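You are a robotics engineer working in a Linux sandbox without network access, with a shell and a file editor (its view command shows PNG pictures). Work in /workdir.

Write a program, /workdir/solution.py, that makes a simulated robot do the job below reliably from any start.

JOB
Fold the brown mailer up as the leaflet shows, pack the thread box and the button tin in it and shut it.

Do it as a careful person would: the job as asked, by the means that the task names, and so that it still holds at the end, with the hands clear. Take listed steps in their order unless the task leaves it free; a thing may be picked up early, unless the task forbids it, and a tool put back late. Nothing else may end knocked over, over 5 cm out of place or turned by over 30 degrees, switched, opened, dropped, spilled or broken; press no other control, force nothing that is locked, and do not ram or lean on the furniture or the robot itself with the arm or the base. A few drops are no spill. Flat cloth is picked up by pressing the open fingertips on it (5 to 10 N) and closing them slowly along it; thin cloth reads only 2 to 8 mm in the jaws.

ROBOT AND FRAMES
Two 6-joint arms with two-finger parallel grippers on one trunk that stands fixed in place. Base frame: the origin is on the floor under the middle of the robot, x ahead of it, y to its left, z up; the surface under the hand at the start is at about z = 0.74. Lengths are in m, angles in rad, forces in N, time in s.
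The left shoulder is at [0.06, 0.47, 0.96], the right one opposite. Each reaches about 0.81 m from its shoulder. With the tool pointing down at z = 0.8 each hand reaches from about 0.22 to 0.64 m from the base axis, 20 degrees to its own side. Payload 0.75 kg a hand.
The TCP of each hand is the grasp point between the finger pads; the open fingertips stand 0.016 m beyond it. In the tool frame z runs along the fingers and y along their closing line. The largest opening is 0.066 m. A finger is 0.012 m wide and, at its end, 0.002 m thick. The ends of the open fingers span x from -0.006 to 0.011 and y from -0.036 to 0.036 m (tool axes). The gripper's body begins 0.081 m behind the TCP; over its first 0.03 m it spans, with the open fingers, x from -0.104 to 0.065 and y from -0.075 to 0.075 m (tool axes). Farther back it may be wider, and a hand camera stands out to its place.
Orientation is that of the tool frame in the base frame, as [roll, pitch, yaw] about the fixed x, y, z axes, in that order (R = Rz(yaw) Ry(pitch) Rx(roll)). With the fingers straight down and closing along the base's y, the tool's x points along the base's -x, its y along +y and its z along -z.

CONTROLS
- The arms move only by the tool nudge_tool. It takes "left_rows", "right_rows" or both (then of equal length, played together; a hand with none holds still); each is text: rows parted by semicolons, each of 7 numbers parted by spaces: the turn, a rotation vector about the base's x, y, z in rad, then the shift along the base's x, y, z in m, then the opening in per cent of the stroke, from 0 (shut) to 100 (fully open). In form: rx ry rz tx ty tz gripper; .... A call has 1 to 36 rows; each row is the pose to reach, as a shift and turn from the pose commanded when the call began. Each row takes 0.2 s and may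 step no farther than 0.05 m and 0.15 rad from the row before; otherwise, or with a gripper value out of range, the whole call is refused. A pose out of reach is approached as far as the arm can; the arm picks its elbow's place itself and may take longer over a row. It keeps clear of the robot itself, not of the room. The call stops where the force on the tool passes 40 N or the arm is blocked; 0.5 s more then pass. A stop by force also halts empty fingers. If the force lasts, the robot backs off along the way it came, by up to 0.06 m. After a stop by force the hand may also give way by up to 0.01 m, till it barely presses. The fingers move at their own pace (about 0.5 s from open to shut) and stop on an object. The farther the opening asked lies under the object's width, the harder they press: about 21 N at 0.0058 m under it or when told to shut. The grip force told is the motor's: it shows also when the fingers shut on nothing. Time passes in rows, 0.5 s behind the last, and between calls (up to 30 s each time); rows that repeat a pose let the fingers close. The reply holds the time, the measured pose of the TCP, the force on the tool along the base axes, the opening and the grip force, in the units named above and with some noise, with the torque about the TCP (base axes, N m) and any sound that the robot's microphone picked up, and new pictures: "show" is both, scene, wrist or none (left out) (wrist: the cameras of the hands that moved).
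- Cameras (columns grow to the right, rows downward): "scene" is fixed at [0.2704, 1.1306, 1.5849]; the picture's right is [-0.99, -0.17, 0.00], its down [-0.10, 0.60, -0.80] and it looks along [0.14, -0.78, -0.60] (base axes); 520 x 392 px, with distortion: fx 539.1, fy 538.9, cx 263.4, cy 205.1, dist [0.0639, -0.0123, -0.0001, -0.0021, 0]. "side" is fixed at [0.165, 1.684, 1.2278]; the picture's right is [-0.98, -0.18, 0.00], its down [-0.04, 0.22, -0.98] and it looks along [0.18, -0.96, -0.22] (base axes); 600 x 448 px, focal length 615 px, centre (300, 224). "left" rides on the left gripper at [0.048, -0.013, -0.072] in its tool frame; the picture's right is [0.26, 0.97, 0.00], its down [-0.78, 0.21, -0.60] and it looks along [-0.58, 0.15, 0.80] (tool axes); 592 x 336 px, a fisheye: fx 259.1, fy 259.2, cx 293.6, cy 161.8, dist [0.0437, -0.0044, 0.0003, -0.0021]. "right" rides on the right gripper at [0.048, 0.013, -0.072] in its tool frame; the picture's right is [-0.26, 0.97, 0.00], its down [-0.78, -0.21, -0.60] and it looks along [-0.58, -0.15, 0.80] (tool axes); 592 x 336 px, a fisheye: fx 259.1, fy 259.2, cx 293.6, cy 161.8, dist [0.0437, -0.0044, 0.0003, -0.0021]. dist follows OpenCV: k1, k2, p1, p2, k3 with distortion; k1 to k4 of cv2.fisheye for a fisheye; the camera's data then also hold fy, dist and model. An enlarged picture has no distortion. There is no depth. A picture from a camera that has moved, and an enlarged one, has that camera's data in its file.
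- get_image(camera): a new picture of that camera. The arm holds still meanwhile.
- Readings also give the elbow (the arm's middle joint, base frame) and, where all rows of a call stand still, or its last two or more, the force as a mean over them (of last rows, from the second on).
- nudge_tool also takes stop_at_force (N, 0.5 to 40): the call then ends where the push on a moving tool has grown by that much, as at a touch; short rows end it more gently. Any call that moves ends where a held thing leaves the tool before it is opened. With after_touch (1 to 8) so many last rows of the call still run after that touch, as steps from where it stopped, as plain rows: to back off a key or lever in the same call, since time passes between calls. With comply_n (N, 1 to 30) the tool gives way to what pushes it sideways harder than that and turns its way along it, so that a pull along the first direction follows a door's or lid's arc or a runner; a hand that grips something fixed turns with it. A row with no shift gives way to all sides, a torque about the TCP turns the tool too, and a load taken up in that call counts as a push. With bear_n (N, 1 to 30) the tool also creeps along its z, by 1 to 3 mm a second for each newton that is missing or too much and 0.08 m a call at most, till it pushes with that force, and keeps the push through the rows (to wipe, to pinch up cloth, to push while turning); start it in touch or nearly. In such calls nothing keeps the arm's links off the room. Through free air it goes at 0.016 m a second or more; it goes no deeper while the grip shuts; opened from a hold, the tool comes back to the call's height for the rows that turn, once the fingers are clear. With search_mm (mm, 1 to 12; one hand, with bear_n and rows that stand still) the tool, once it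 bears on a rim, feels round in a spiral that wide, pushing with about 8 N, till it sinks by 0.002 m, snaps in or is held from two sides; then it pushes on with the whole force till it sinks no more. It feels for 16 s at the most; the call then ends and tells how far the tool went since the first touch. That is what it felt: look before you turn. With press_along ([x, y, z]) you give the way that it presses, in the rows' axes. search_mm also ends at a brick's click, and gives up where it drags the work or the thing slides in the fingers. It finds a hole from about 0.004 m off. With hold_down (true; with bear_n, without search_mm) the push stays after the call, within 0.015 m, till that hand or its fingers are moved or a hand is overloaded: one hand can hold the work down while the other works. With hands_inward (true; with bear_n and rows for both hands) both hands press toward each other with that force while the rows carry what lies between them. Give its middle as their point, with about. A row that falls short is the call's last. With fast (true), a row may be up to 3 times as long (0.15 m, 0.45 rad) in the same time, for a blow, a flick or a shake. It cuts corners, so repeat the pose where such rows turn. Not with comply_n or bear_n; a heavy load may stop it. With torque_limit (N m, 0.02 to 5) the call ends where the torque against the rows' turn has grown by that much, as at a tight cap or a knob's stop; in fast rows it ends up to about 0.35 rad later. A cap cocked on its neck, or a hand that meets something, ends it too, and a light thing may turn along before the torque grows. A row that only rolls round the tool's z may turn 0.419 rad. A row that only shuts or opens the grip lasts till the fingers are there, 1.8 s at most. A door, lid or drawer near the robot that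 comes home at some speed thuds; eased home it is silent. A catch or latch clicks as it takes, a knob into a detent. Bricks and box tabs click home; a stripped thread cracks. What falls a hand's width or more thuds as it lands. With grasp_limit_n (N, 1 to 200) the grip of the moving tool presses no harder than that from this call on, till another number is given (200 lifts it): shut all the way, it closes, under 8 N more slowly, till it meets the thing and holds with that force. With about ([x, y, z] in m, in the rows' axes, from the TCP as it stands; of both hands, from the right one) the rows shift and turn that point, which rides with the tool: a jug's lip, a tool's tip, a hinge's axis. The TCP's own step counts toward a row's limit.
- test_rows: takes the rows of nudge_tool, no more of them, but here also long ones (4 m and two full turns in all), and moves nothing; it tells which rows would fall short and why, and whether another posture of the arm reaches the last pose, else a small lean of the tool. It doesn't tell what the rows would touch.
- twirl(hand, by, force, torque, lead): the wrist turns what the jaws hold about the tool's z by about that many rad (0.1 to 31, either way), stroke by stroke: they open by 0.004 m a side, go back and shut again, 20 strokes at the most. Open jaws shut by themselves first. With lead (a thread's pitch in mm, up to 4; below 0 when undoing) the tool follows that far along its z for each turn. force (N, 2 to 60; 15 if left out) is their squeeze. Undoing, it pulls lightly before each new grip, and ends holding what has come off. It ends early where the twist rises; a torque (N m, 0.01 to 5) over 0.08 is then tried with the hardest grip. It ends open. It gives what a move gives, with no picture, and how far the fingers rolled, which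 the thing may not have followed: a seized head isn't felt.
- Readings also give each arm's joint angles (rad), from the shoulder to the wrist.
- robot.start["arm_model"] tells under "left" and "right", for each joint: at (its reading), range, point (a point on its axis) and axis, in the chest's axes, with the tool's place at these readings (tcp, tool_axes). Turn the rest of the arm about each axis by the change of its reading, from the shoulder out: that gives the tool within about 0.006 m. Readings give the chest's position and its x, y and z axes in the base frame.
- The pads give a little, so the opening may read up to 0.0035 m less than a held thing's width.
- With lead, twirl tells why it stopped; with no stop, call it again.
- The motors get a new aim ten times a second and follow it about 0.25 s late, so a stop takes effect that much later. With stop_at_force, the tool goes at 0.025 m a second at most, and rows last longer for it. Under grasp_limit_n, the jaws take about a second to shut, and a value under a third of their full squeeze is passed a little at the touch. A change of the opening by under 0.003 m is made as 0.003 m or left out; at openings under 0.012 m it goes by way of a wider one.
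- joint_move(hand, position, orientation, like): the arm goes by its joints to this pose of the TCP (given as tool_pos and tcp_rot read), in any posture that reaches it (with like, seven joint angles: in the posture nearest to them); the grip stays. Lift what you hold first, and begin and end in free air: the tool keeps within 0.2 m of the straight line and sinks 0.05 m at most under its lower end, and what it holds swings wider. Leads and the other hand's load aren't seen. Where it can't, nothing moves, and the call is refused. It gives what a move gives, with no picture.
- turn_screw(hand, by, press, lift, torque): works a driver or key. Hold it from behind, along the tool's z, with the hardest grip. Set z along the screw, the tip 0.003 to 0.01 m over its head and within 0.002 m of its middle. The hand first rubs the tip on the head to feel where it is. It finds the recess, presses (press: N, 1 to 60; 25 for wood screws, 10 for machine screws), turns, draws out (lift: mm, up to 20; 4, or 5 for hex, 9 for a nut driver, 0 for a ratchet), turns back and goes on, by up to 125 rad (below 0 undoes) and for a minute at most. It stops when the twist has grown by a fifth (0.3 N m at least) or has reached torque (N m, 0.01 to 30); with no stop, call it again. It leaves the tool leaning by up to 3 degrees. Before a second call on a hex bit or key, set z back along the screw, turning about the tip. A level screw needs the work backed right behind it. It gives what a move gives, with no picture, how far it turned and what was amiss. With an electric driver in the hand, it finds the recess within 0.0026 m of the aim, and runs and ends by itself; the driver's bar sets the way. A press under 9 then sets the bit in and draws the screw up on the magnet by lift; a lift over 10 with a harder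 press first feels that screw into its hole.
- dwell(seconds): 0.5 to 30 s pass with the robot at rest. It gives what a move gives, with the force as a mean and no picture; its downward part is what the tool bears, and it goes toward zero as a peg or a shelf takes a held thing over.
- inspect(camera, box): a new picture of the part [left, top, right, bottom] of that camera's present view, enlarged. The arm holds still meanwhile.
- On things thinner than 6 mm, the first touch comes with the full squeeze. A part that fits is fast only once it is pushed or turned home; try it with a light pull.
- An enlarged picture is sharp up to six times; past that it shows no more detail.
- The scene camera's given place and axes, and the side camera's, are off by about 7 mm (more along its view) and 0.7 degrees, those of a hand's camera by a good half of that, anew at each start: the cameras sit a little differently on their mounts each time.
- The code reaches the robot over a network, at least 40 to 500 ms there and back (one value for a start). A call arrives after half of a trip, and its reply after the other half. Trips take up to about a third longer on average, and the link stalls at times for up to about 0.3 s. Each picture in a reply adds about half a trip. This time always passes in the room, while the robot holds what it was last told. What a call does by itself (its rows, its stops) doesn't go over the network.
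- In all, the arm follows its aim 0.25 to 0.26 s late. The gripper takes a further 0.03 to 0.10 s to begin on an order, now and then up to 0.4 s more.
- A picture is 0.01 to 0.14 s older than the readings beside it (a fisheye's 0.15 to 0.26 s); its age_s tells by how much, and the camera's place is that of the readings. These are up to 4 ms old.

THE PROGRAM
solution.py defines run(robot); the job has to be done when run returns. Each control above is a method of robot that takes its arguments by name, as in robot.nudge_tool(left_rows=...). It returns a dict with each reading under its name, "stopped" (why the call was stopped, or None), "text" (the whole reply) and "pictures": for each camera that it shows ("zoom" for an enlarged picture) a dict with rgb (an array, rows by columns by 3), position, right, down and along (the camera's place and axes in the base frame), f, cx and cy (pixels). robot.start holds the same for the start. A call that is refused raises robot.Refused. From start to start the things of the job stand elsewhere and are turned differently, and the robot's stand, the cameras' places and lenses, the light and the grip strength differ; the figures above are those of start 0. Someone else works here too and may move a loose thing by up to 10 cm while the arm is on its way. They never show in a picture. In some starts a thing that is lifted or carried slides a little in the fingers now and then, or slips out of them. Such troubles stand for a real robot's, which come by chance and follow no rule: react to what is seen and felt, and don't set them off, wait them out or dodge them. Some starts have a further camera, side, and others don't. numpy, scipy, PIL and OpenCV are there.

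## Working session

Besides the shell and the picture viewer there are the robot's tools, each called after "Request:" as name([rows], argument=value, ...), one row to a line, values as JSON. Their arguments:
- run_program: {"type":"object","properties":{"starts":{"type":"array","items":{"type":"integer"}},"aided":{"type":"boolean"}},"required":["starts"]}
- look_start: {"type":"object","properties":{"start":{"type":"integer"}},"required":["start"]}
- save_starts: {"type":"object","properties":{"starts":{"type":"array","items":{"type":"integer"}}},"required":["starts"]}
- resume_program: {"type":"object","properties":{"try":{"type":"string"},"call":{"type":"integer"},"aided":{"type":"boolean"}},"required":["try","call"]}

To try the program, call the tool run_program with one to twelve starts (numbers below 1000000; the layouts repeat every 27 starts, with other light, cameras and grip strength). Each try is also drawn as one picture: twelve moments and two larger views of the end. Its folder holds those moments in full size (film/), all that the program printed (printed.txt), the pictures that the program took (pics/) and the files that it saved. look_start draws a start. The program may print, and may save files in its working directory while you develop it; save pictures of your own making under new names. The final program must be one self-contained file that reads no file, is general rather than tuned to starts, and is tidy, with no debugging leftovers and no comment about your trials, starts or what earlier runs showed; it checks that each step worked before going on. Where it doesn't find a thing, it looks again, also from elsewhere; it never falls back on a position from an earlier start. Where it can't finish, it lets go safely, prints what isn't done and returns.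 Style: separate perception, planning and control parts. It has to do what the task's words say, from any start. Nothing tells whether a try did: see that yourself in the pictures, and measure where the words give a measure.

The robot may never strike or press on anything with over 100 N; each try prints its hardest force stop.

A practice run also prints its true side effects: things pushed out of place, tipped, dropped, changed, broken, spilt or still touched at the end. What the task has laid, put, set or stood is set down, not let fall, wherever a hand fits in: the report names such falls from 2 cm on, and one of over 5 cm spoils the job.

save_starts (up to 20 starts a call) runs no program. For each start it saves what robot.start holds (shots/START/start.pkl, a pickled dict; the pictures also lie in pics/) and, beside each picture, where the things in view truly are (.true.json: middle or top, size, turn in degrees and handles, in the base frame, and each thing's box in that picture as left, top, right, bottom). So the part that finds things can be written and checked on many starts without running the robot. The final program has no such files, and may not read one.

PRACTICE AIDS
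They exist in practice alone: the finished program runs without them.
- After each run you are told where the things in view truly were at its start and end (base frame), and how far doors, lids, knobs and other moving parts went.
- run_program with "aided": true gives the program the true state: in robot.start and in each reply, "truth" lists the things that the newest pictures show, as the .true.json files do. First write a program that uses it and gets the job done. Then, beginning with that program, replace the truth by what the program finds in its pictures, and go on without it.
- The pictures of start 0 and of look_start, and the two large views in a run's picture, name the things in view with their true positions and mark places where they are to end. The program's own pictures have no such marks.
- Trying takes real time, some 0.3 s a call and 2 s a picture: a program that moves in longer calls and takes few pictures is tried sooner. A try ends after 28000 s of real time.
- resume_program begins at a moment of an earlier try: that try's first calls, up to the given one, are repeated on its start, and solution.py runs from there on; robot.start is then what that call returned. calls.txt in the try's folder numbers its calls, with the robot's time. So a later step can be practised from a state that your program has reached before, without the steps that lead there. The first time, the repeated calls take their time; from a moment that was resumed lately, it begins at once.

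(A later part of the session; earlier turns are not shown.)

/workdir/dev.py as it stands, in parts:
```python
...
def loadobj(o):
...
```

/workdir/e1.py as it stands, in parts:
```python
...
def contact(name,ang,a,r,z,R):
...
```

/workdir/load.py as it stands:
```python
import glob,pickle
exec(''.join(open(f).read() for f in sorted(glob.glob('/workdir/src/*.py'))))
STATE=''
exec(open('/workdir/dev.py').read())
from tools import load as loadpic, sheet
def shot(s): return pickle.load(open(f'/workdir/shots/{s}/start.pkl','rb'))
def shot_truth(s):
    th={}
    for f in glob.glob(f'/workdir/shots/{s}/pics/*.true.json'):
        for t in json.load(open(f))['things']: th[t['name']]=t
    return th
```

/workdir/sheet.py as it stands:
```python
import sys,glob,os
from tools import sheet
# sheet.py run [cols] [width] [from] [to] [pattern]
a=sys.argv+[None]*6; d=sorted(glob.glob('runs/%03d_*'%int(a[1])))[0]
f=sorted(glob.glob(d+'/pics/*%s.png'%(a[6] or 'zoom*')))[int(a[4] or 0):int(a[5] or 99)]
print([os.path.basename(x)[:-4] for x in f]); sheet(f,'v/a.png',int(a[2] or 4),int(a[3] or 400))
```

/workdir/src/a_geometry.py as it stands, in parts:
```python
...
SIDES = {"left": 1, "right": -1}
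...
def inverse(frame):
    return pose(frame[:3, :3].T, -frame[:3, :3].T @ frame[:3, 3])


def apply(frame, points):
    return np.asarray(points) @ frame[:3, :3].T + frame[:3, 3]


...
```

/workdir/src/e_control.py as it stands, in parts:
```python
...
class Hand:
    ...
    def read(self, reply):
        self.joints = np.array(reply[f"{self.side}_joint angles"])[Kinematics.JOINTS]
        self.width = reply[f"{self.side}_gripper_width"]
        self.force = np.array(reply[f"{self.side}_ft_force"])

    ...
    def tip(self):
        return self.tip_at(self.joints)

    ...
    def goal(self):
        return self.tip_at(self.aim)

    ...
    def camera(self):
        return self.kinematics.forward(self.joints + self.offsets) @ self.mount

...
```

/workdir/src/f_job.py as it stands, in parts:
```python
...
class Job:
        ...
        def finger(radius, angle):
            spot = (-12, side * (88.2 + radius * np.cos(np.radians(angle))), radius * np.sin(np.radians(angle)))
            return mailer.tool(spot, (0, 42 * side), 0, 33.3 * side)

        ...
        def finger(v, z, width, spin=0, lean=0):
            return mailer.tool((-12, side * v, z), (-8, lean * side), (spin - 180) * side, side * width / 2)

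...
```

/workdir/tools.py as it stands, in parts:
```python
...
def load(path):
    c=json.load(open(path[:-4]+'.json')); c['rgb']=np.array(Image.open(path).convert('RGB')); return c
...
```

Request:
resume_program(try="053_start20", call=367, aided=true)

```text
start 20: the program ran to its end; ended at 753 s after 55 calls; force stops 0; side effects: none; picture: runs/055_start20/film.png
truly, at the start (base frame, m): brown mailer middle [0.335, 0.095, 0.741], turned -80.0 degrees; thread box middle [0.421, -0.202, 0.753], turned 24.0 degrees; brown mailer inside top [0.339, 0.095, 0.743], turned -80.0 degrees; button tin middle [0.461, -0.277, 0.752], turned 38.0 degrees; brown mailer back wall middle [0.415, 0.109, 0.741], turned to -0.0 degrees (shut 90.0, open 0.0); brown mailer front wall middle [0.256, 0.08, 0.741], turned to -0.0 degrees (shut 90.0, open 0.0); brown mailer left outer wall middle [0.314, 0.211, 0.741], turned to -0.0 degrees (shut 90.0, open 0.0); brown mailer right outer wall middle [0.356, -0.022, 0.741], turned to -0.0 degrees (shut 90.0, open 0.0); brown mailer left back ear middle [0.394, 0.214, 0.741], turned to 0.0 degrees (shut 90.0, open 0.0); brown mailer left front ear middle [0.238, 0.186, 0.741], turned to -0.0 degrees (shut 90.0, open 0.0); brown mailer right back ear middle [0.432, 0.003, 0.741], turned to 0.0 degrees (shut 90.0, open 0.0); brown mailer right front ear middle [0.276, -0.025, 0.741], turned to -0.0 degrees (shut 90.0, open 0.0); brown mailer left wall top middle [0.308, 0.243, 0.741], turned to -0.0 degrees (shut 90.0, open 0.0); brown mailer right wall top middle [0.362, -0.054, 0.741], turned to -0.0 degrees (shut 90.0, open 0.0); brown mailer lid middle [0.493, 0.123, 0.741], turned to -0.0 degrees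 (shut 90.0, open 0.0); brown mailer left inner wall middle [0.303, 0.275, 0.741], turned to -0.0 degrees (shut 90.0, open 0.0)
truly, at the end (base frame, m): brown mailer middle [0.359, 0.096, 0.741], turned -89.0 degrees; thread box middle [0.421, -0.202, 0.753], turned 24.0 degrees; button tin middle [0.461, -0.277, 0.752], turned 38.0 degrees; brown mailer left lid wing middle [0.403, 0.195, 0.851], turned to 15.5 degrees (shut 90.0, open 0.0); brown mailer tuck flap middle [0.411, 0.097, 0.926], turned to 0.0 degrees (shut 90.0, open 0.0); brown mailer left wall top middle [0.357, 0.181, 0.8], turned to 94.0 degrees (shut 90.0, open 0.0); brown mailer left outer wall middle [0.357, 0.185, 0.771], turned to 89.5 degrees (shut 90.0, open 0.0); brown mailer left front ear middle [0.328, 0.181, 0.77], turned to 89.4 degrees (shut 90.0, open 0.0); brown mailer left inner wall middle [0.357, 0.178, 0.771], turned to 85.3 degrees (shut 90.0, open 0.0); goods tray middle [0.44, -0.237, 0.746], turned 28.0 degrees; brown mailer lid middle [0.411, 0.097, 0.85], turned to 0.8 degrees (shut 90.0, open 0.0); brown mailer front wall middle [0.307, 0.095, 0.771], turned to 89.1 degrees (shut 90.0, open 0.0); brown mailer back wall middle [0.411, 0.097, 0.771], turned to 89.4 degrees (shut 90.0, open 0.0); brown mailer right lid wing middle [0.413, -0.001, 0.851], turned to 0.4 degrees (shut 90.0, open 0.0); brown mailer right inner wall middle [0.361, 0.015, 0.773], turned to 98.0 degrees (shut 90.0, open 0.0); brown mailer right front ear middle [0.332, 0.011, 0.77], turned to 90.0 degrees (shut 90.0, open 0.0)
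truly, parts that move: brown mailer back wall turns from 90 (shut) to 0 (open) degrees: -0 at the start, -0 to 89.4 on the way, 89.4 at the end; brown mailer front wall turns from 90 (shut) to 0 (open) degrees: -0 at the start, -0 to 89.6 on the way, 89.1 at the end; brown mailer left outer wall turns from 90 (shut) to 0 (open) degrees: -0 at the start, -0 to 89.9 on the way, 89.5 at the end; brown mailer right outer wall turns from 90 (shut) to 0 (open) degrees: -0 at the start, -0 to 90.7 on the way, 89.6 at the end; brown mailer left back ear turns from 90 (shut) to 0 (open) degrees: 0 at the start, 0 to 89.5 on the way, 89.4 at the end; brown mailer left front ear turns from 90 (shut) to 0 (open) degrees: -0 at the start, -0 to 89.4 on the way, 89.4 at the end; brown mailer right back ear turns from 90 (shut) to 0 (open) degrees: 0 at the start, 0 to 99.2 on the way, 90 at the end; brown mailer right front ear turns from 90 (shut) to 0 (open) degrees: -0 at the start, -0 to 99.5 on the way, 90 at the end
T[372]  (359 216 742 y-3 t0) BW=88 FW=89 LBE=89 LIW=84 LLW=15 LOW=90 LWT=95 RBE=99 RFE=99
  l pinch (-54 32 38) miss (-2 4 -4) 3d w2.5 F(4 -4 15) T[380]  (356 216 742 y-3 t0) BW=88 FW=90 LBE=89 LIW=84 LLW=15 LOW=90 LWT=95 RBE=99 RFE=99
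  l lift (-51 29 55) miss (-3 1 1) 0d w2.5 F(3 -1 -5) T[383]  (356 210 762 y-2 t6) BW=89 FW=90 LBE=89 LIW=84 LLW=15 LOW=90 LWT=95 RFE=99 RIW=4
  r in (-12 -151 50) (-12 -201 6) miss (0 0 -0) 0d w66.0 F(-4 -6 4) T[387]  (360 218 743 y-2 t2) BW=89 FW=90 LBE=89 LIW=84 LOW=90 LWT=95 RBE=99 RFE=99 RIW=6 ROW=3
  r up (-12 -31 130) (-13 -81 86) miss (-0 -2 -2) 1d w66.0 F(-7 -16 2) T[389]  (360 218 743 y-2 t2) FW=89 LBE=89 LIW=84 LOW=90 LWT=95 RBE=99 RFE=99 RIW=10 ROW=91 RWT=7
  l slid (-50 31 38) miss (-1 3 -4) 2d w2.5 F(6 -7 13) T[395]  (359 95 743 y1 t2) BW=89 FW=90 LBE=89 LIW=84 LLW=15 LOW=90 LWT=95 RBE=99 RFE=99 ROW=49
CK rup 395
  r (54, 94) (-10 -124 94) (-10 -58 94) miss (2 -4 -0) 1d w65.7 F(-7 -14 0) T[398]  (358 97 742 y0 t0) FW=88 LBE=89 LIW=84 LOW=90 LWT=95 RBE=99 RFE=99 RIW=19 ROW=91 RWT=28
  r (54, 31) (-11 -92 32) (-10 -53 32) miss (1 1 1) 1d w38.2 F(2 3 6) T[400]  (359 98 742 y1 t0) BW=89 FW=88 LBE=89 LIW=84 LOW=90 LWT=95 RBE=96 RFE=96 RIW=37 ROW=91 RWT=99
  r (65, 11) (-13 -90 15) (-13 -64 13) miss (-1 1 2) 1d w25.2 F(-8 -14 3) T[404]  (359 98 742 y0 t0) BW=89 FW=88 LBE=89 LIW=85 LOW=90 LWT=95 RBE=89 RFE=89 RIW=71 ROW=89 RWT=91
  r sq (-11 -86 13) (-11 -77 14) miss (1 3 2) 1d w8.5 F(9 16 -2) T[406]  (359 100 742 y1 t0) BW=89 FW=88 LBE=89 LIW=85 LOW=90 LWT=94 RBE=90 RFE=90 RIW=112 ROW=90 RWT=68
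  r grip (-10 -87 39) (-10 -78 39) miss (-0 3 7) 1d w8.4 F(-1 -1 1) T[410]  (358 99 743 y0 t1) BW=89 FW=89 LBE=89 LIW=85 LOW=90 LWT=94 RBE=90 RFE=90 RIW=110 ROW=90 RWT=70
  [411] heard: click
  r drag (-10 -87 35) (-10 -78 35) miss (0 3 14) 2d w8.7 F(-2 -5 29) T[412]  (357 99 741 y0 t0) BW=89 FW=89 LBE=89 LIW=85 LOW=90 LWT=94 RBE=90 RFE=90 RIW=99 ROW=90 RWT=81
T[422]  (359 96 741 y1 t0) BW=89 FW=89 LBE=89 LIW=85 LLW=16 LOW=90 LWT=94 RWT=81
CK box 422
CK end 422
```

```bash
cd /workdir
cat > lg2.py <<'E'
import sys
from load import *
np.set_printoptions(precision=1,suppress=True,linewidth=200)
d=glob.glob('runs/%03d_*'%int(sys.argv[1]))[0]; s=sys.argv[2]
log=pickle.load(open(d+'/log.pkl','rb')); c,o=pickle.load(open(d+'/ck_end.pkl','rb')); job=loadobj(o); A=job.arms; H=A.hands[s]; Mi=inverse(job.mailer.frame)
for e in log:
    r=e['r']
    if int(sys.argv[3])<=e['call']<=int(sys.argv[4]) and s+'_joint angles' in r:
        h=e['hands'][s]; H.read(r); H.aim=h['aim']
        print(e['call'],e['fn'][:5],e['moved'],(r['stopped'] or '')[:40],'tip',apply(Mi,H.tip[:3,3])*1000,'goal',apply(Mi,H.goal[:3,3])*1000,'cmd-meas',(h['cmd'][:3,3]-np.array(r[s+'_tool_pos']))*1000,'F',r[s+'_ft_force'],'w%.1f g%.0f'%(H.width*1000,r[s+'_grip_force']))
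E
python3 lg2.py 55 right 399 416; python3 sheet.py 55 3 600 -3
```

```text
399 nudge ['right']  tip [-10.6 -73.4  32.2] goal [-12.  -74.1  31. ] cmd-meas [0.  0.4 1.2] F [2.2, 2.9, 5.8] w38.2 g0
401 nudge ['right'] stopped in row 4 (right hand): the held  tip [-12.8 -78.4  14.4] goal [-12.1 -78.5  11.9] cmd-meas [2.5 4.2 6.5] F [-0.4, -2.5, 0.9] w25.0 g1
402 joint []  tip [-13.  -77.8  14.1] goal [-12.1 -78.5  11.9] cmd-meas [2.4 4.  6.7] F [-7.1, -15.2, 2.9] w25.2 g1
403 nudge ['right', 'left']  tip [-12.9 -77.7  13.8] goal [-12.1 -78.5  11.9] cmd-meas [2.3 4.2 7.1] F [-7.3, -14.5, 3.1] w25.2 g2
405 nudge ['right']  tip [-10.9 -82.5  13.5] goal [-12.  -85.8  11.2] cmd-meas [ 2.4  1.3 14. ] F [8.7, 16.3, -2.2] w8.5 g32
407 nudge ['right']  tip [-14.5 -82.1  12.5] goal [-12.  -85.8  11.2] cmd-meas [ 5.7  1.1 14.7] F [3.8, 8.5, -3.4] w13.7 g0
408 nudge ['right']  tip [-11.3 -83.2  37.8] goal [-10.  -86.1  32. ] cmd-meas [ 4.5  3.9 11.7] F [-5.8, -10.0, -0.9] w13.9 g1
409 nudge ['right']  tip [-10.2 -83.3  39. ] goal [-10.  -86.1  32. ] cmd-meas [ 3.1  4.5 11.2] F [-1.1, -1.4, 0.7] w8.4 g23
411 nudge ['right']  tip [ -9.9 -83.2  35. ] goal [-10.  -86.1  21. ] cmd-meas [-10.5  -6.  -27.6] F [-2.4, -5.3, 29.4] w8.7 g23
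413 nudge ['right']  tip [ -8.9 -83.   35.5] goal [-10.  -86.1  21. ] cmd-meas [ 2.   3.8 -1.4] F [-6.3, -11.3, 14.0] w8.5 g24
414 nudge ['right']  tip [ -9.6 -84.1  25.5] goal [-10.  -86.1  21. ] cmd-meas [2.2 4.4 8. ] F [-5.5, -11.4, 3.5] w25.6 g0
415 nudge ['right']  tip [-11.7 -85.8  77.1] goal [-10.  -86.1  81. ] cmd-meas [ 2.2  6.4 26.4] F [1.4, 1.1, -6.0] w25.6 g0
416 nudge ['right']  tip [ -26.9 -425.   238.9] goal [ -26.4 -425.6  240. ] cmd-meas [-0.3 -0.3  7. ] F [7.7, 4.3, 1.5] w25.6 g0
['451_zoom', '491_zoom', '492_zoom']
```

View /workdir/v/a.png

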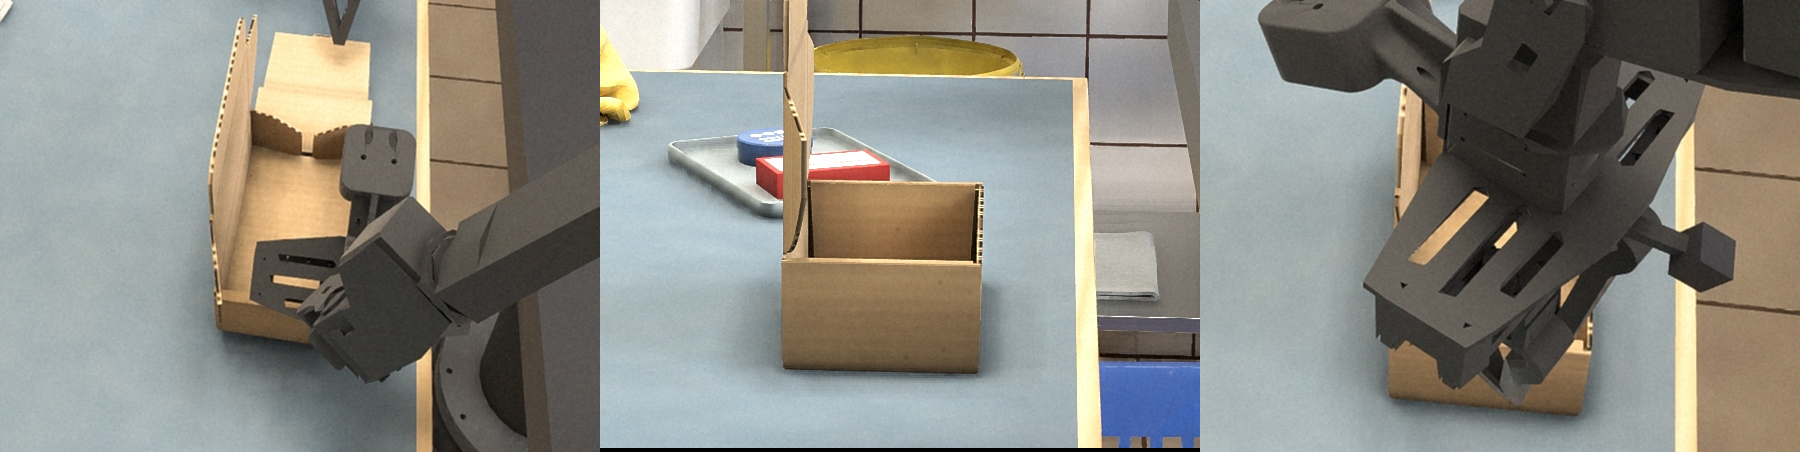

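```bash
cd /workdir
python3 - <<'E'
import json,glob,numpy as np
for n in range(27):
    T={}
    for f in glob.glob('shots/%d/pics/000_*.true.json'%n):
        j=json.load(open(f)); 
        for t in (j if isinstance(j,list) else j.get('things',j)): T[t['name']]=t
    b,t,g,m=T.get('thread box'),T.get('button tin'),T.get('goods tray'),T.get('brown mailer')
    f=lambda o:'(%.3f %.3f %4.0f)'%(*o['centre'][:2],o['yaw']) if o else '-'
    print(n,f(m),f(b),f(t),f(g))
print(b,t,g)
E
```

```text
0 (0.354 0.161  -71) (0.363 -0.202  123) (0.431 -0.151  137) (0.395 -0.178  127)
1 (0.313 0.189  -86) (0.367 -0.094  -76) (0.286 -0.119  -62) -
2 (0.368 0.034 -104) (0.501 -0.337 -111) (0.419 -0.312  -97) (0.462 -0.325 -107)
3 (0.373 0.159  -85) (0.475 -0.242  131) (0.535 -0.183  145) -
4 (0.240 0.123 -111) (0.361 -0.181  -95) (0.276 -0.179  -81) (0.321 -0.181  -91)
5 (0.300 0.077  -78) (0.407 -0.258  -83) (0.323 -0.274  -69) (0.367 -0.265  -79)
6 (0.298 0.063 -105) (0.328 -0.286   20) (0.363 -0.364   34) (0.344 -0.323   24)
7 (0.328 0.250  -79) (0.426 -0.107   51) (0.496 -0.156   65) (0.459 -0.130   55)
8 (0.404 0.170  -85) (0.561 -0.130 -106) (0.478 -0.113  -92) -
9 (0.309 0.093 -107) (0.452 -0.267  -15) (0.437 -0.351   -1) (0.445 -0.306  -11)
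10 (0.298 0.212  -72) (0.484 -0.131 -102) (0.400 -0.120  -88) -
11 (0.342 0.087  -76) (0.528 -0.209  -62) (0.455 -0.254  -48) (0.494 -0.230  -58)
12 (0.401 0.162  -75) (0.439 -0.202    7) (0.456 -0.285   21) -
13 (0.349 0.144  -69) (0.458 -0.201 -135) (0.393 -0.146 -121) (0.427 -0.175 -131)
14 (0.296 0.182  -72) (0.334 -0.167   41) (0.393 -0.228   55) (0.362 -0.196   45)
15 (0.375 0.049 -102) (0.416 -0.223   67) (0.497 -0.251   81) -
16 (0.349 0.145 -116) (0.386 -0.121   24) (0.426 -0.196   38) (0.405 -0.157   28)
17 (0.356 -0.011  -81) (0.467 -0.276   23) (0.506 -0.351   37) (0.486 -0.311   27)
18 (0.372 0.097  -76) (0.411 -0.338  167) (0.424 -0.254 -179) (0.417 -0.298  171)
19 (0.311 0.051  -98) (0.447 -0.294  -50) (0.386 -0.353  -36) (0.418 -0.322  -46)
20 (0.335 0.095  -80) (0.421 -0.202   24) (0.461 -0.277   38) -
21 (0.354 0.165  -96) (0.458 -0.237 -174) (0.443 -0.153 -160) -
22 (0.286 0.148  -94) (0.415 -0.281  105) (0.495 -0.253  119) -
23 (0.250 0.172 -102) (0.335 -0.087    9) (0.354 -0.170   23) (0.344 -0.126   13)
24 (0.353 0.152  -71) (0.495 -0.186 -163) (0.464 -0.107 -149) -
25 (0.310 0.174  -84) (0.390 -0.185 -107) (0.307 -0.165  -93) -
26 (0.393 0.046  -72) (0.390 -0.247   54) (0.462 -0.292   68) (0.424 -0.268   58)
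{'name': 'thread box', 'centre': [0.39, -0.247, 0.753], 'size': [0.08, 0.046, 0.018], 'yaw': 54.0, 'tilt': 0, 'foot_top_z': [0.744, 0.762], 'box': [14, -7, 84, 83]} {'name': 'button tin', 'centre': [0.462, -0.292, 0.752], 'size': [0.053, 0.053, 0.017], 'yaw': 68.0, 'tilt': 0, 'foot_top_z': [0.744, 0.761], 'box': [19, 61, 53, 105]} {'name': 'goods tray', 'centre': [0.424, -0.268, 0.746], 'size': [0.13, 0.19, 0.012], 'yaw': 58.0, 'tilt': 0, 'foot_top_z': [0.74, 0.752], 'box': [0, -46, 113, 125]}
```

```bash
cd /workdir; ls; wc -l src/*.py
```

```text
a1.txt
a2.txt
an1.py
an2.py
an3.py
att.py
blank.py
build.py
cal1.pkl
dev.py
dry.py
e1.py
e2.py
exp.py
exp_back.py
fing.py
geo.py
kin.py
lay.py
lg.py
lg2.py
lib0.py
load.py
pics
runs
sheet.py
shots
sim.py
solution.py
src
start0
t.py
tools.py
trk.py
v
   92 src/a_geometry.py
  220 src/b_models.py
  193 src/c_perception.py
   88 src/d_planning.py
  228 src/e_control.py
  302 src/f_job.py
 1123 total
```

```bash
cd /workdir; cat src/a_geometry.py src/b_models.py
```

```text
"""Fold a roll-end mailer, pack the thread box and the button tin in it and shut it."""
import cv2
import numpy as np
from scipy.ndimage import map_coordinates
from scipy.optimize import least_squares
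from scipy.spatial import cKDTree
from scipy.spatial.transform import Rotation

# ---------------------------------------------------------------- geometry

MM = 0.001
TABLE_Z = 0.74
SIDES = {"left": 1, "right": -1}
UP = np.array([0.0, 0.0, 1.0])


class Failure(Exception):
    """A step of the job could not be done."""


class Stopped(Failure):
    """A move ended before its last row."""


def unit(v):
    v = np.asarray(v, float)
    return v / np.linalg.norm(v, axis=-1, keepdims=True)


def rot(vector):
    """Rotation matrix of a rotation vector."""
    x, y, z = vector
    angle = np.sqrt(x * x + y * y + z * z)
    if angle < 1e-12:
        return np.eye(3)
    k = np.array([[0, -z, y], [z, 0, -x], [-y, x, 0]]) / angle
    return np.eye(3) + np.sin(angle) * k + (1 - np.cos(angle)) * (k @ k)


def rotvec(matrix):
    return Rotation.from_matrix(matrix).as_rotvec()


def pose(rotation=np.eye(3), position=(0, 0, 0)):
    out = np.eye(4)
    out[:3, :3], out[:3, 3] = rotation, position
    return out


def twist(x):
    """Pose from a rotation vector followed by a shift."""
    return pose(rot(x[:3]), x[3:6])


def inverse(frame):
    return pose(frame[:3, :3].T, -frame[:3, :3].T @ frame[:3, 3])


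def apply(frame, points):
    return np.asarray(points) @ frame[:3, :3].T + frame[:3, 3]


def turn_about(point, vector):
    rotation = rot(vector)
    return pose(rotation, point - rotation @ point)


def shifted(frame, shift):
    return pose(frame[:3, :3], frame[:3, 3] + shift)


def between(a, b, part):
    turn = rotvec(b[:3, :3] @ a[:3, :3].T)
    return pose(rot(turn * part) @ a[:3, :3], a[:3, 3] + (b[:3, 3] - a[:3, 3]) * part)


def flat_pose(x, y, yaw, z):
    return pose(rot(UP * yaw), (x, y, z))


def wrap(angle):
    return (angle + np.pi) % (2 * np.pi) - np.pi


DOWN = np.diag([-1.0, 1.0, -1.0])


def attitude(lean=(0, 0), spin=0):
    """Tool rotation, in degrees: fingers down with the camera toward -x, spun about the
    vertical, then leaned so that the wrist goes toward the vector `lean`."""
    return rot(np.cross(UP, np.radians([*lean, 0]))) @ rot(UP * np.radians(spin)) @ DOWN

# ---------------------------------------------------------------- models

CARD = 3 * MM
OPENING = 0.066
TIP = np.array([2.5, 0, 17]) * MM  # middle between the fingertips, in the tool frame


class Panel:
    """A stiff panel of the blank. The mailer's frame has its origin in the middle of the
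    floor panel, x toward the lid and y to the left; a positive angle folds a panel up."""

    def __init__(self, parent, pivot, outward, outline, creases):
        self.parent = parent
        self.pivot = np.append(pivot, 0) * MM
        self.outward = np.append(outward, 0).astype(float)
        self.axis = np.cross(self.outward, UP)
        self.outline = np.c_[outline, np.zeros(len(outline))] * MM
        self.creases = creases  # indices of the outline's sides that are no cut edges


def mailer_panels():
    def both(half):
        return half + [(x, -y) for x, y in half[::-1]]

    def across(half):
        return half + [(-x, y) for x, y in half[::-1]]

    panels = {
        "floor": Panel(None, (0, 0), (0, 0), both([(-51.5, 88.2), (51.5, 88.2)]), {0, 1, 2, 3}),
        "front": Panel("floor", (-51.5, 0), (-1, 0),
                       both([(-101, 3), (-104, 8), (-110.5, 10), (-110.5, 85.5), (-51.5, 85.5)]), {3, 4, 5}),
        "back": Panel("floor", (51.5, 0), (1, 0), both([(51.5, 85.5), (110.4, 85.5)]), {0, 1, 2, 3}),
        "lid": Panel("back", (110.4, 0), (1, 0), both([(110.4, 77.5), (210.2, 77.5)]), {0, 1, 2, 3}),
        "tuck": Panel("lid", (210.2, 0), (1, 0),
                      both([(210.2, 72.7), (241, 72.6), (249.5, 70.9), (256.4, 66), (261.2, 59), (262.9, 51)]), {11}),
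    }
    ear = [(55, 84.8), (55, 128.5), (58.5, 132), (93, 132), (107, 108), (108.5, 84.8)]
    wing = [(113.5, 76.8), (113.8, 83), (119.6, 97.3), (135, 112.8), (155, 126.6), (186, 126.6), (203.7, 76.8)]
    for side, s in SIDES.items():
        def add(name, parent, y, outline, creases):
            panels[f"{side} {name}"] = Panel(parent, (0, s * y), (0, s), [(a, s * b) for a, b in outline], creases)

        add("outer", "floor", 88.2, across([(53, 88.2), (53, 147.2)]), {1, 3})
        add("top", f"{side} outer", 147.2, across([(49, 147.2), (49, 154.2)]), {1, 3})
        add("inner", f"{side} top", 154.2, across([(49, 154.2), (46, 211.3), (10, 211.3), (10, 214.3)]), {2, 3, 4, 7})
        add("front ear", "front", 84.8, [(-a, b) for a, b in ear], {5})
        add("back ear", "back", 84.8, ear, {5})
        add("wing", "lid", 76.8, wing, {6})
    return panels


PANELS = mailer_panels()


def panel_frames(angles):
    """Where each panel's part of the flat blank has gone, for crease angles in degrees."""
    frames = {}
    for name, panel in PANELS.items():
        if panel.parent is None:
            frames[name] = np.eye(4)
        else:
            turn = turn_about(panel.pivot, panel.axis * np.radians(angles.get(name, 0.0)))
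            frames[name] = frames[panel.parent] @ turn
    return frames


def cut_edge_samples(spacing=4 * MM):
    """Points along the cut edges of the flat blank, their outward normals and their panels."""
    points, normals, names = [], [], []
    for name, panel in PANELS.items():
        ring = panel.outline
        sense = np.sign(np.cross(ring, np.roll(ring, -1, 0))[:, 2].sum())
        for i, (a, b) in enumerate(zip(ring, np.roll(ring, -1, 0))):
            count = int(np.linalg.norm(b - a) / spacing)
            if i in panel.creases or count < 2:
                continue
            points += [a + (b - a) * (k + 0.5) / count for k in range(count)]
            normals += [sense * np.cross(unit(b - a), UP)] * count
            names += [name] * count
    return np.array(points), np.array(normals), np.array(names)


def inside_outline(outline, points):
    x, y = points[..., 0, None], points[..., 1, None]
    (x0, y0), (x1, y1) = outline[:, :2].T, np.roll(outline, -1, 0)[:, :2].T
    crosses = ((y0 > y) != (y1 > y)) & (x < x0 + (y - y0) * (x1 - x0) / (y1 - y0 + 1e-15))
    return crosses.sum(-1) % 2 == 1


def panel_distance(name, frame, points):
    """Distance of points from a panel whose part of the flat blank has gone to `frame`."""
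    local, ring = apply(inverse(frame), points), PANELS[name].outline[:, :2]
    sides, offsets = np.roll(ring, -1, 0) - ring, local[:, None, :2] - ring
    along = np.clip((offsets * sides).sum(-1) / (sides ** 2).sum(-1), 0, 1)
    aside = np.linalg.norm(offsets - along[..., None] * sides, axis=-1).min(1) * ~inside_outline(ring, local)
    return np.hypot(aside, local[:, 2]) - CARD / 2


def blank_border():
    """Samples of the flat blank's outer border, on its upper face."""
    points, normals, _ = cut_edge_samples()
    free = ~np.any([inside_outline(p.outline, points + 5 * MM * normals) for p in PANELS.values()], axis=0)
    return points[free] + UP * CARD / 2, normals[free]


def finger_border():
    """Points and tangents of the open fingers' ends, as the hand's own camera sees them."""
    near, far, outer = np.array([[7.5, 33.3, 17.2], [-2.4, 33.3, 17.2], [7.5, 35.5, 17.2]]) * MM
    up_outer, up_far = np.array([0.208, 0.41, -1]), np.array([-0.348, 0.093, -1])
    rise, part = np.arange(3, 36, 2)[:, None] * MM, np.linspace(0.2, 0.8, 6)[:, None]
    points = np.vstack([outer + rise * up_outer, near + part * (far - near), far + rise * up_far])
    tangents = unit(np.vstack([0 * rise - up_outer, 0 * part + far - near, 0 * rise + up_far]))
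    mirror = np.array([1, -1, 1])
    return np.vstack([points, points * mirror]), np.vstack([tangents, -tangents * mirror])


def frustum(low, high):
    """A lattice through a solid between two rectangles, each (height behind the fingertips,
    least x, most x, least y, most y) in mm, in the axes of the tool."""
    def spread(a, b):
        return np.linspace(a, b, int(abs(b - a) / 18) + 2)

    points = []
    for height in spread(low[0], high[0]):
        _, x0, x1, y0, y1 = np.add(low, np.subtract(high, low) * (height - low[0]) / (high[0] - low[0]))
        points += [(x, y, -height) for x in spread(x0, x1) for y in spread(y0, y1)]
    return np.array(points) * MM


FINGER = np.vstack([frustum((0, -5, 5, 0, 2.5), (62, -28, 18, 6, 27)), frustum((70, -26, 16, 6, 27), (80, -23, 14, 6, 27))])
PALM = np.vstack([frustum((86, -30, 25, -76, 76), (116, -30, 25, -76, 76)), frustum((130, -37, 28, -26, 26), (225, -37, 28, -28, 28)),
                  frustum((113, -112, -64, -22, 22), (158, -102, -32, -22, 22)), frustum((80, 38, 64, -25, 25), (105, 25, 60, -25, 25))])


def hand_points(tip, width):
    finger = FINGER + [0, width / 2, 0]
    return apply(tip, np.vstack([finger, finger * [1, -1, 1], PALM]))


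def platform_distance(points):
    """Distance of points from the robot's own platform, which overhangs the table."""
    return np.hypot(np.maximum(points[:, 0] - 0.175, 0), np.maximum(points[:, 2] - 0.835, 0)).min()


class Mailer:
    """What is known of the mailer: its place and its creases' angles."""

    def __init__(self, frame):
        self.frame, self.angles = frame, {}

    def tool(self, point, lean=(0, 0), spin=0, finger=0.0):
        """A tool pose from a point in mm and an attitude in the mailer's frame; the point
        is that of the spot `finger` mm along the closing line from between the fingertips."""
        return self.frame @ pose(attitude(lean, spin), np.asarray(point, float) * MM) @ pose(position=(0, -finger * MM, 0))

    def distance(self, points):
        frames = panel_frames(self.angles)
        return np.min([panel_distance(name, self.frame @ frames[name], points) for name in PANELS], axis=0)


class Kinematics:
    """One arm's six joints. Poses are those of the TCP as the motors read it."""

    JOINTS = [0, 1, 3, 4, 5, 6]

    def __init__(self, start, side):
        model = start["arm_model"][side]
        axes, origin = np.array(start["chest axes"]), np.array(start["chest position"])
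        self.home = np.array(model["at"])[self.JOINTS]
        self.limits = np.array(model["range"])[self.JOINTS]
        self.points = np.array(model["point"])[self.JOINTS] @ axes + origin
        self.axes = unit(np.array(model["axis"])[self.JOINTS] @ axes)
        rotation = Rotation.from_matrix((np.array(model["tool_axes"]) @ axes).T).as_matrix()
        self.tool = pose(rotation, np.array(model["tcp"]) @ axes + origin)
        self.upright, self.points, self.axes = self.chain(np.zeros(6))
        self.tool, self.home = self.upright, np.zeros(6)
        self.shoulder, elbow, wrist = self.points[[1, 2, 4]]
        self.upper, self.fore = np.linalg.norm(elbow - self.shoulder), np.linalg.norm(wrist - elbow)
        self.crook = np.arctan2(*(elbow - self.shoulder)[[0, 2]])
        self.wrist = apply(inverse(self.upright), wrist)

    def chain(self, joints):
        frame, points, axes = np.eye(4), [], []
        for point, axis, angle in zip(self.points, self.axes, joints - self.home):
            points.append(apply(frame, point))
            axes.append(frame[:3, :3] @ axis)
            frame = frame @ turn_about(point, axis * angle)
        return frame @ self.tool, np.array(points), np.array(axes)

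    def forward(self, joints):
        return self.chain(joints)[0]

    def jacobian(self, joints):
        tool, points, axes = self.chain(joints)
        return np.vstack([np.cross(axes, tool[:3, 3] - points).T, axes.T])

    def solve(self, tool):
        """Joint angles for a pose, elbow up and wrist bent down; None if it is too far."""
        reach = apply(tool, self.wrist) - self.shoulder
        span = np.linalg.norm(reach)
        if not 0.1 < span < self.upper + self.fore - 2 * MM:
            return None
        azimuth, dip = np.arctan2(reach[1], reach[0]), np.arccos(reach[2] / span)
        upper = dip - np.arccos((self.upper ** 2 + span ** 2 - self.fore ** 2) / (2 * self.upper * span))
        fore = dip + np.arccos((self.fore ** 2 + span ** 2 - self.upper ** 2) / (2 * self.fore * span))
        rest = (rot(UP * azimuth) @ rot([0, fore, 0])).T @ tool[:3, :3] @ self.upright[:3, :3].T
        roll, bend = np.arctan2(rest[1, 2], rest[0, 2]), np.arccos(np.clip(rest[2, 2], -1, 1))
        spin = np.arctan2(rest[2, 1], -rest[2, 0])
        sense = np.sign(self.axes[:, 2])
        return np.array([sense[0] * azimuth, upper - self.crook, fore - upper + self.crook,
                         sense[3] * roll, bend, sense[5] * spin])

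    def margin(self, joints):
        """How far a posture is from the joints' ends and from a straight wrist or elbow."""
        if joints is None:
            return -1.0
        ends = min((joints - self.limits[:, 0]).min(), (self.limits[:, 1] - joints).min())
        return min(ends, joints[4] - 0.08, joints[2] - self.crook - 0.15)
```

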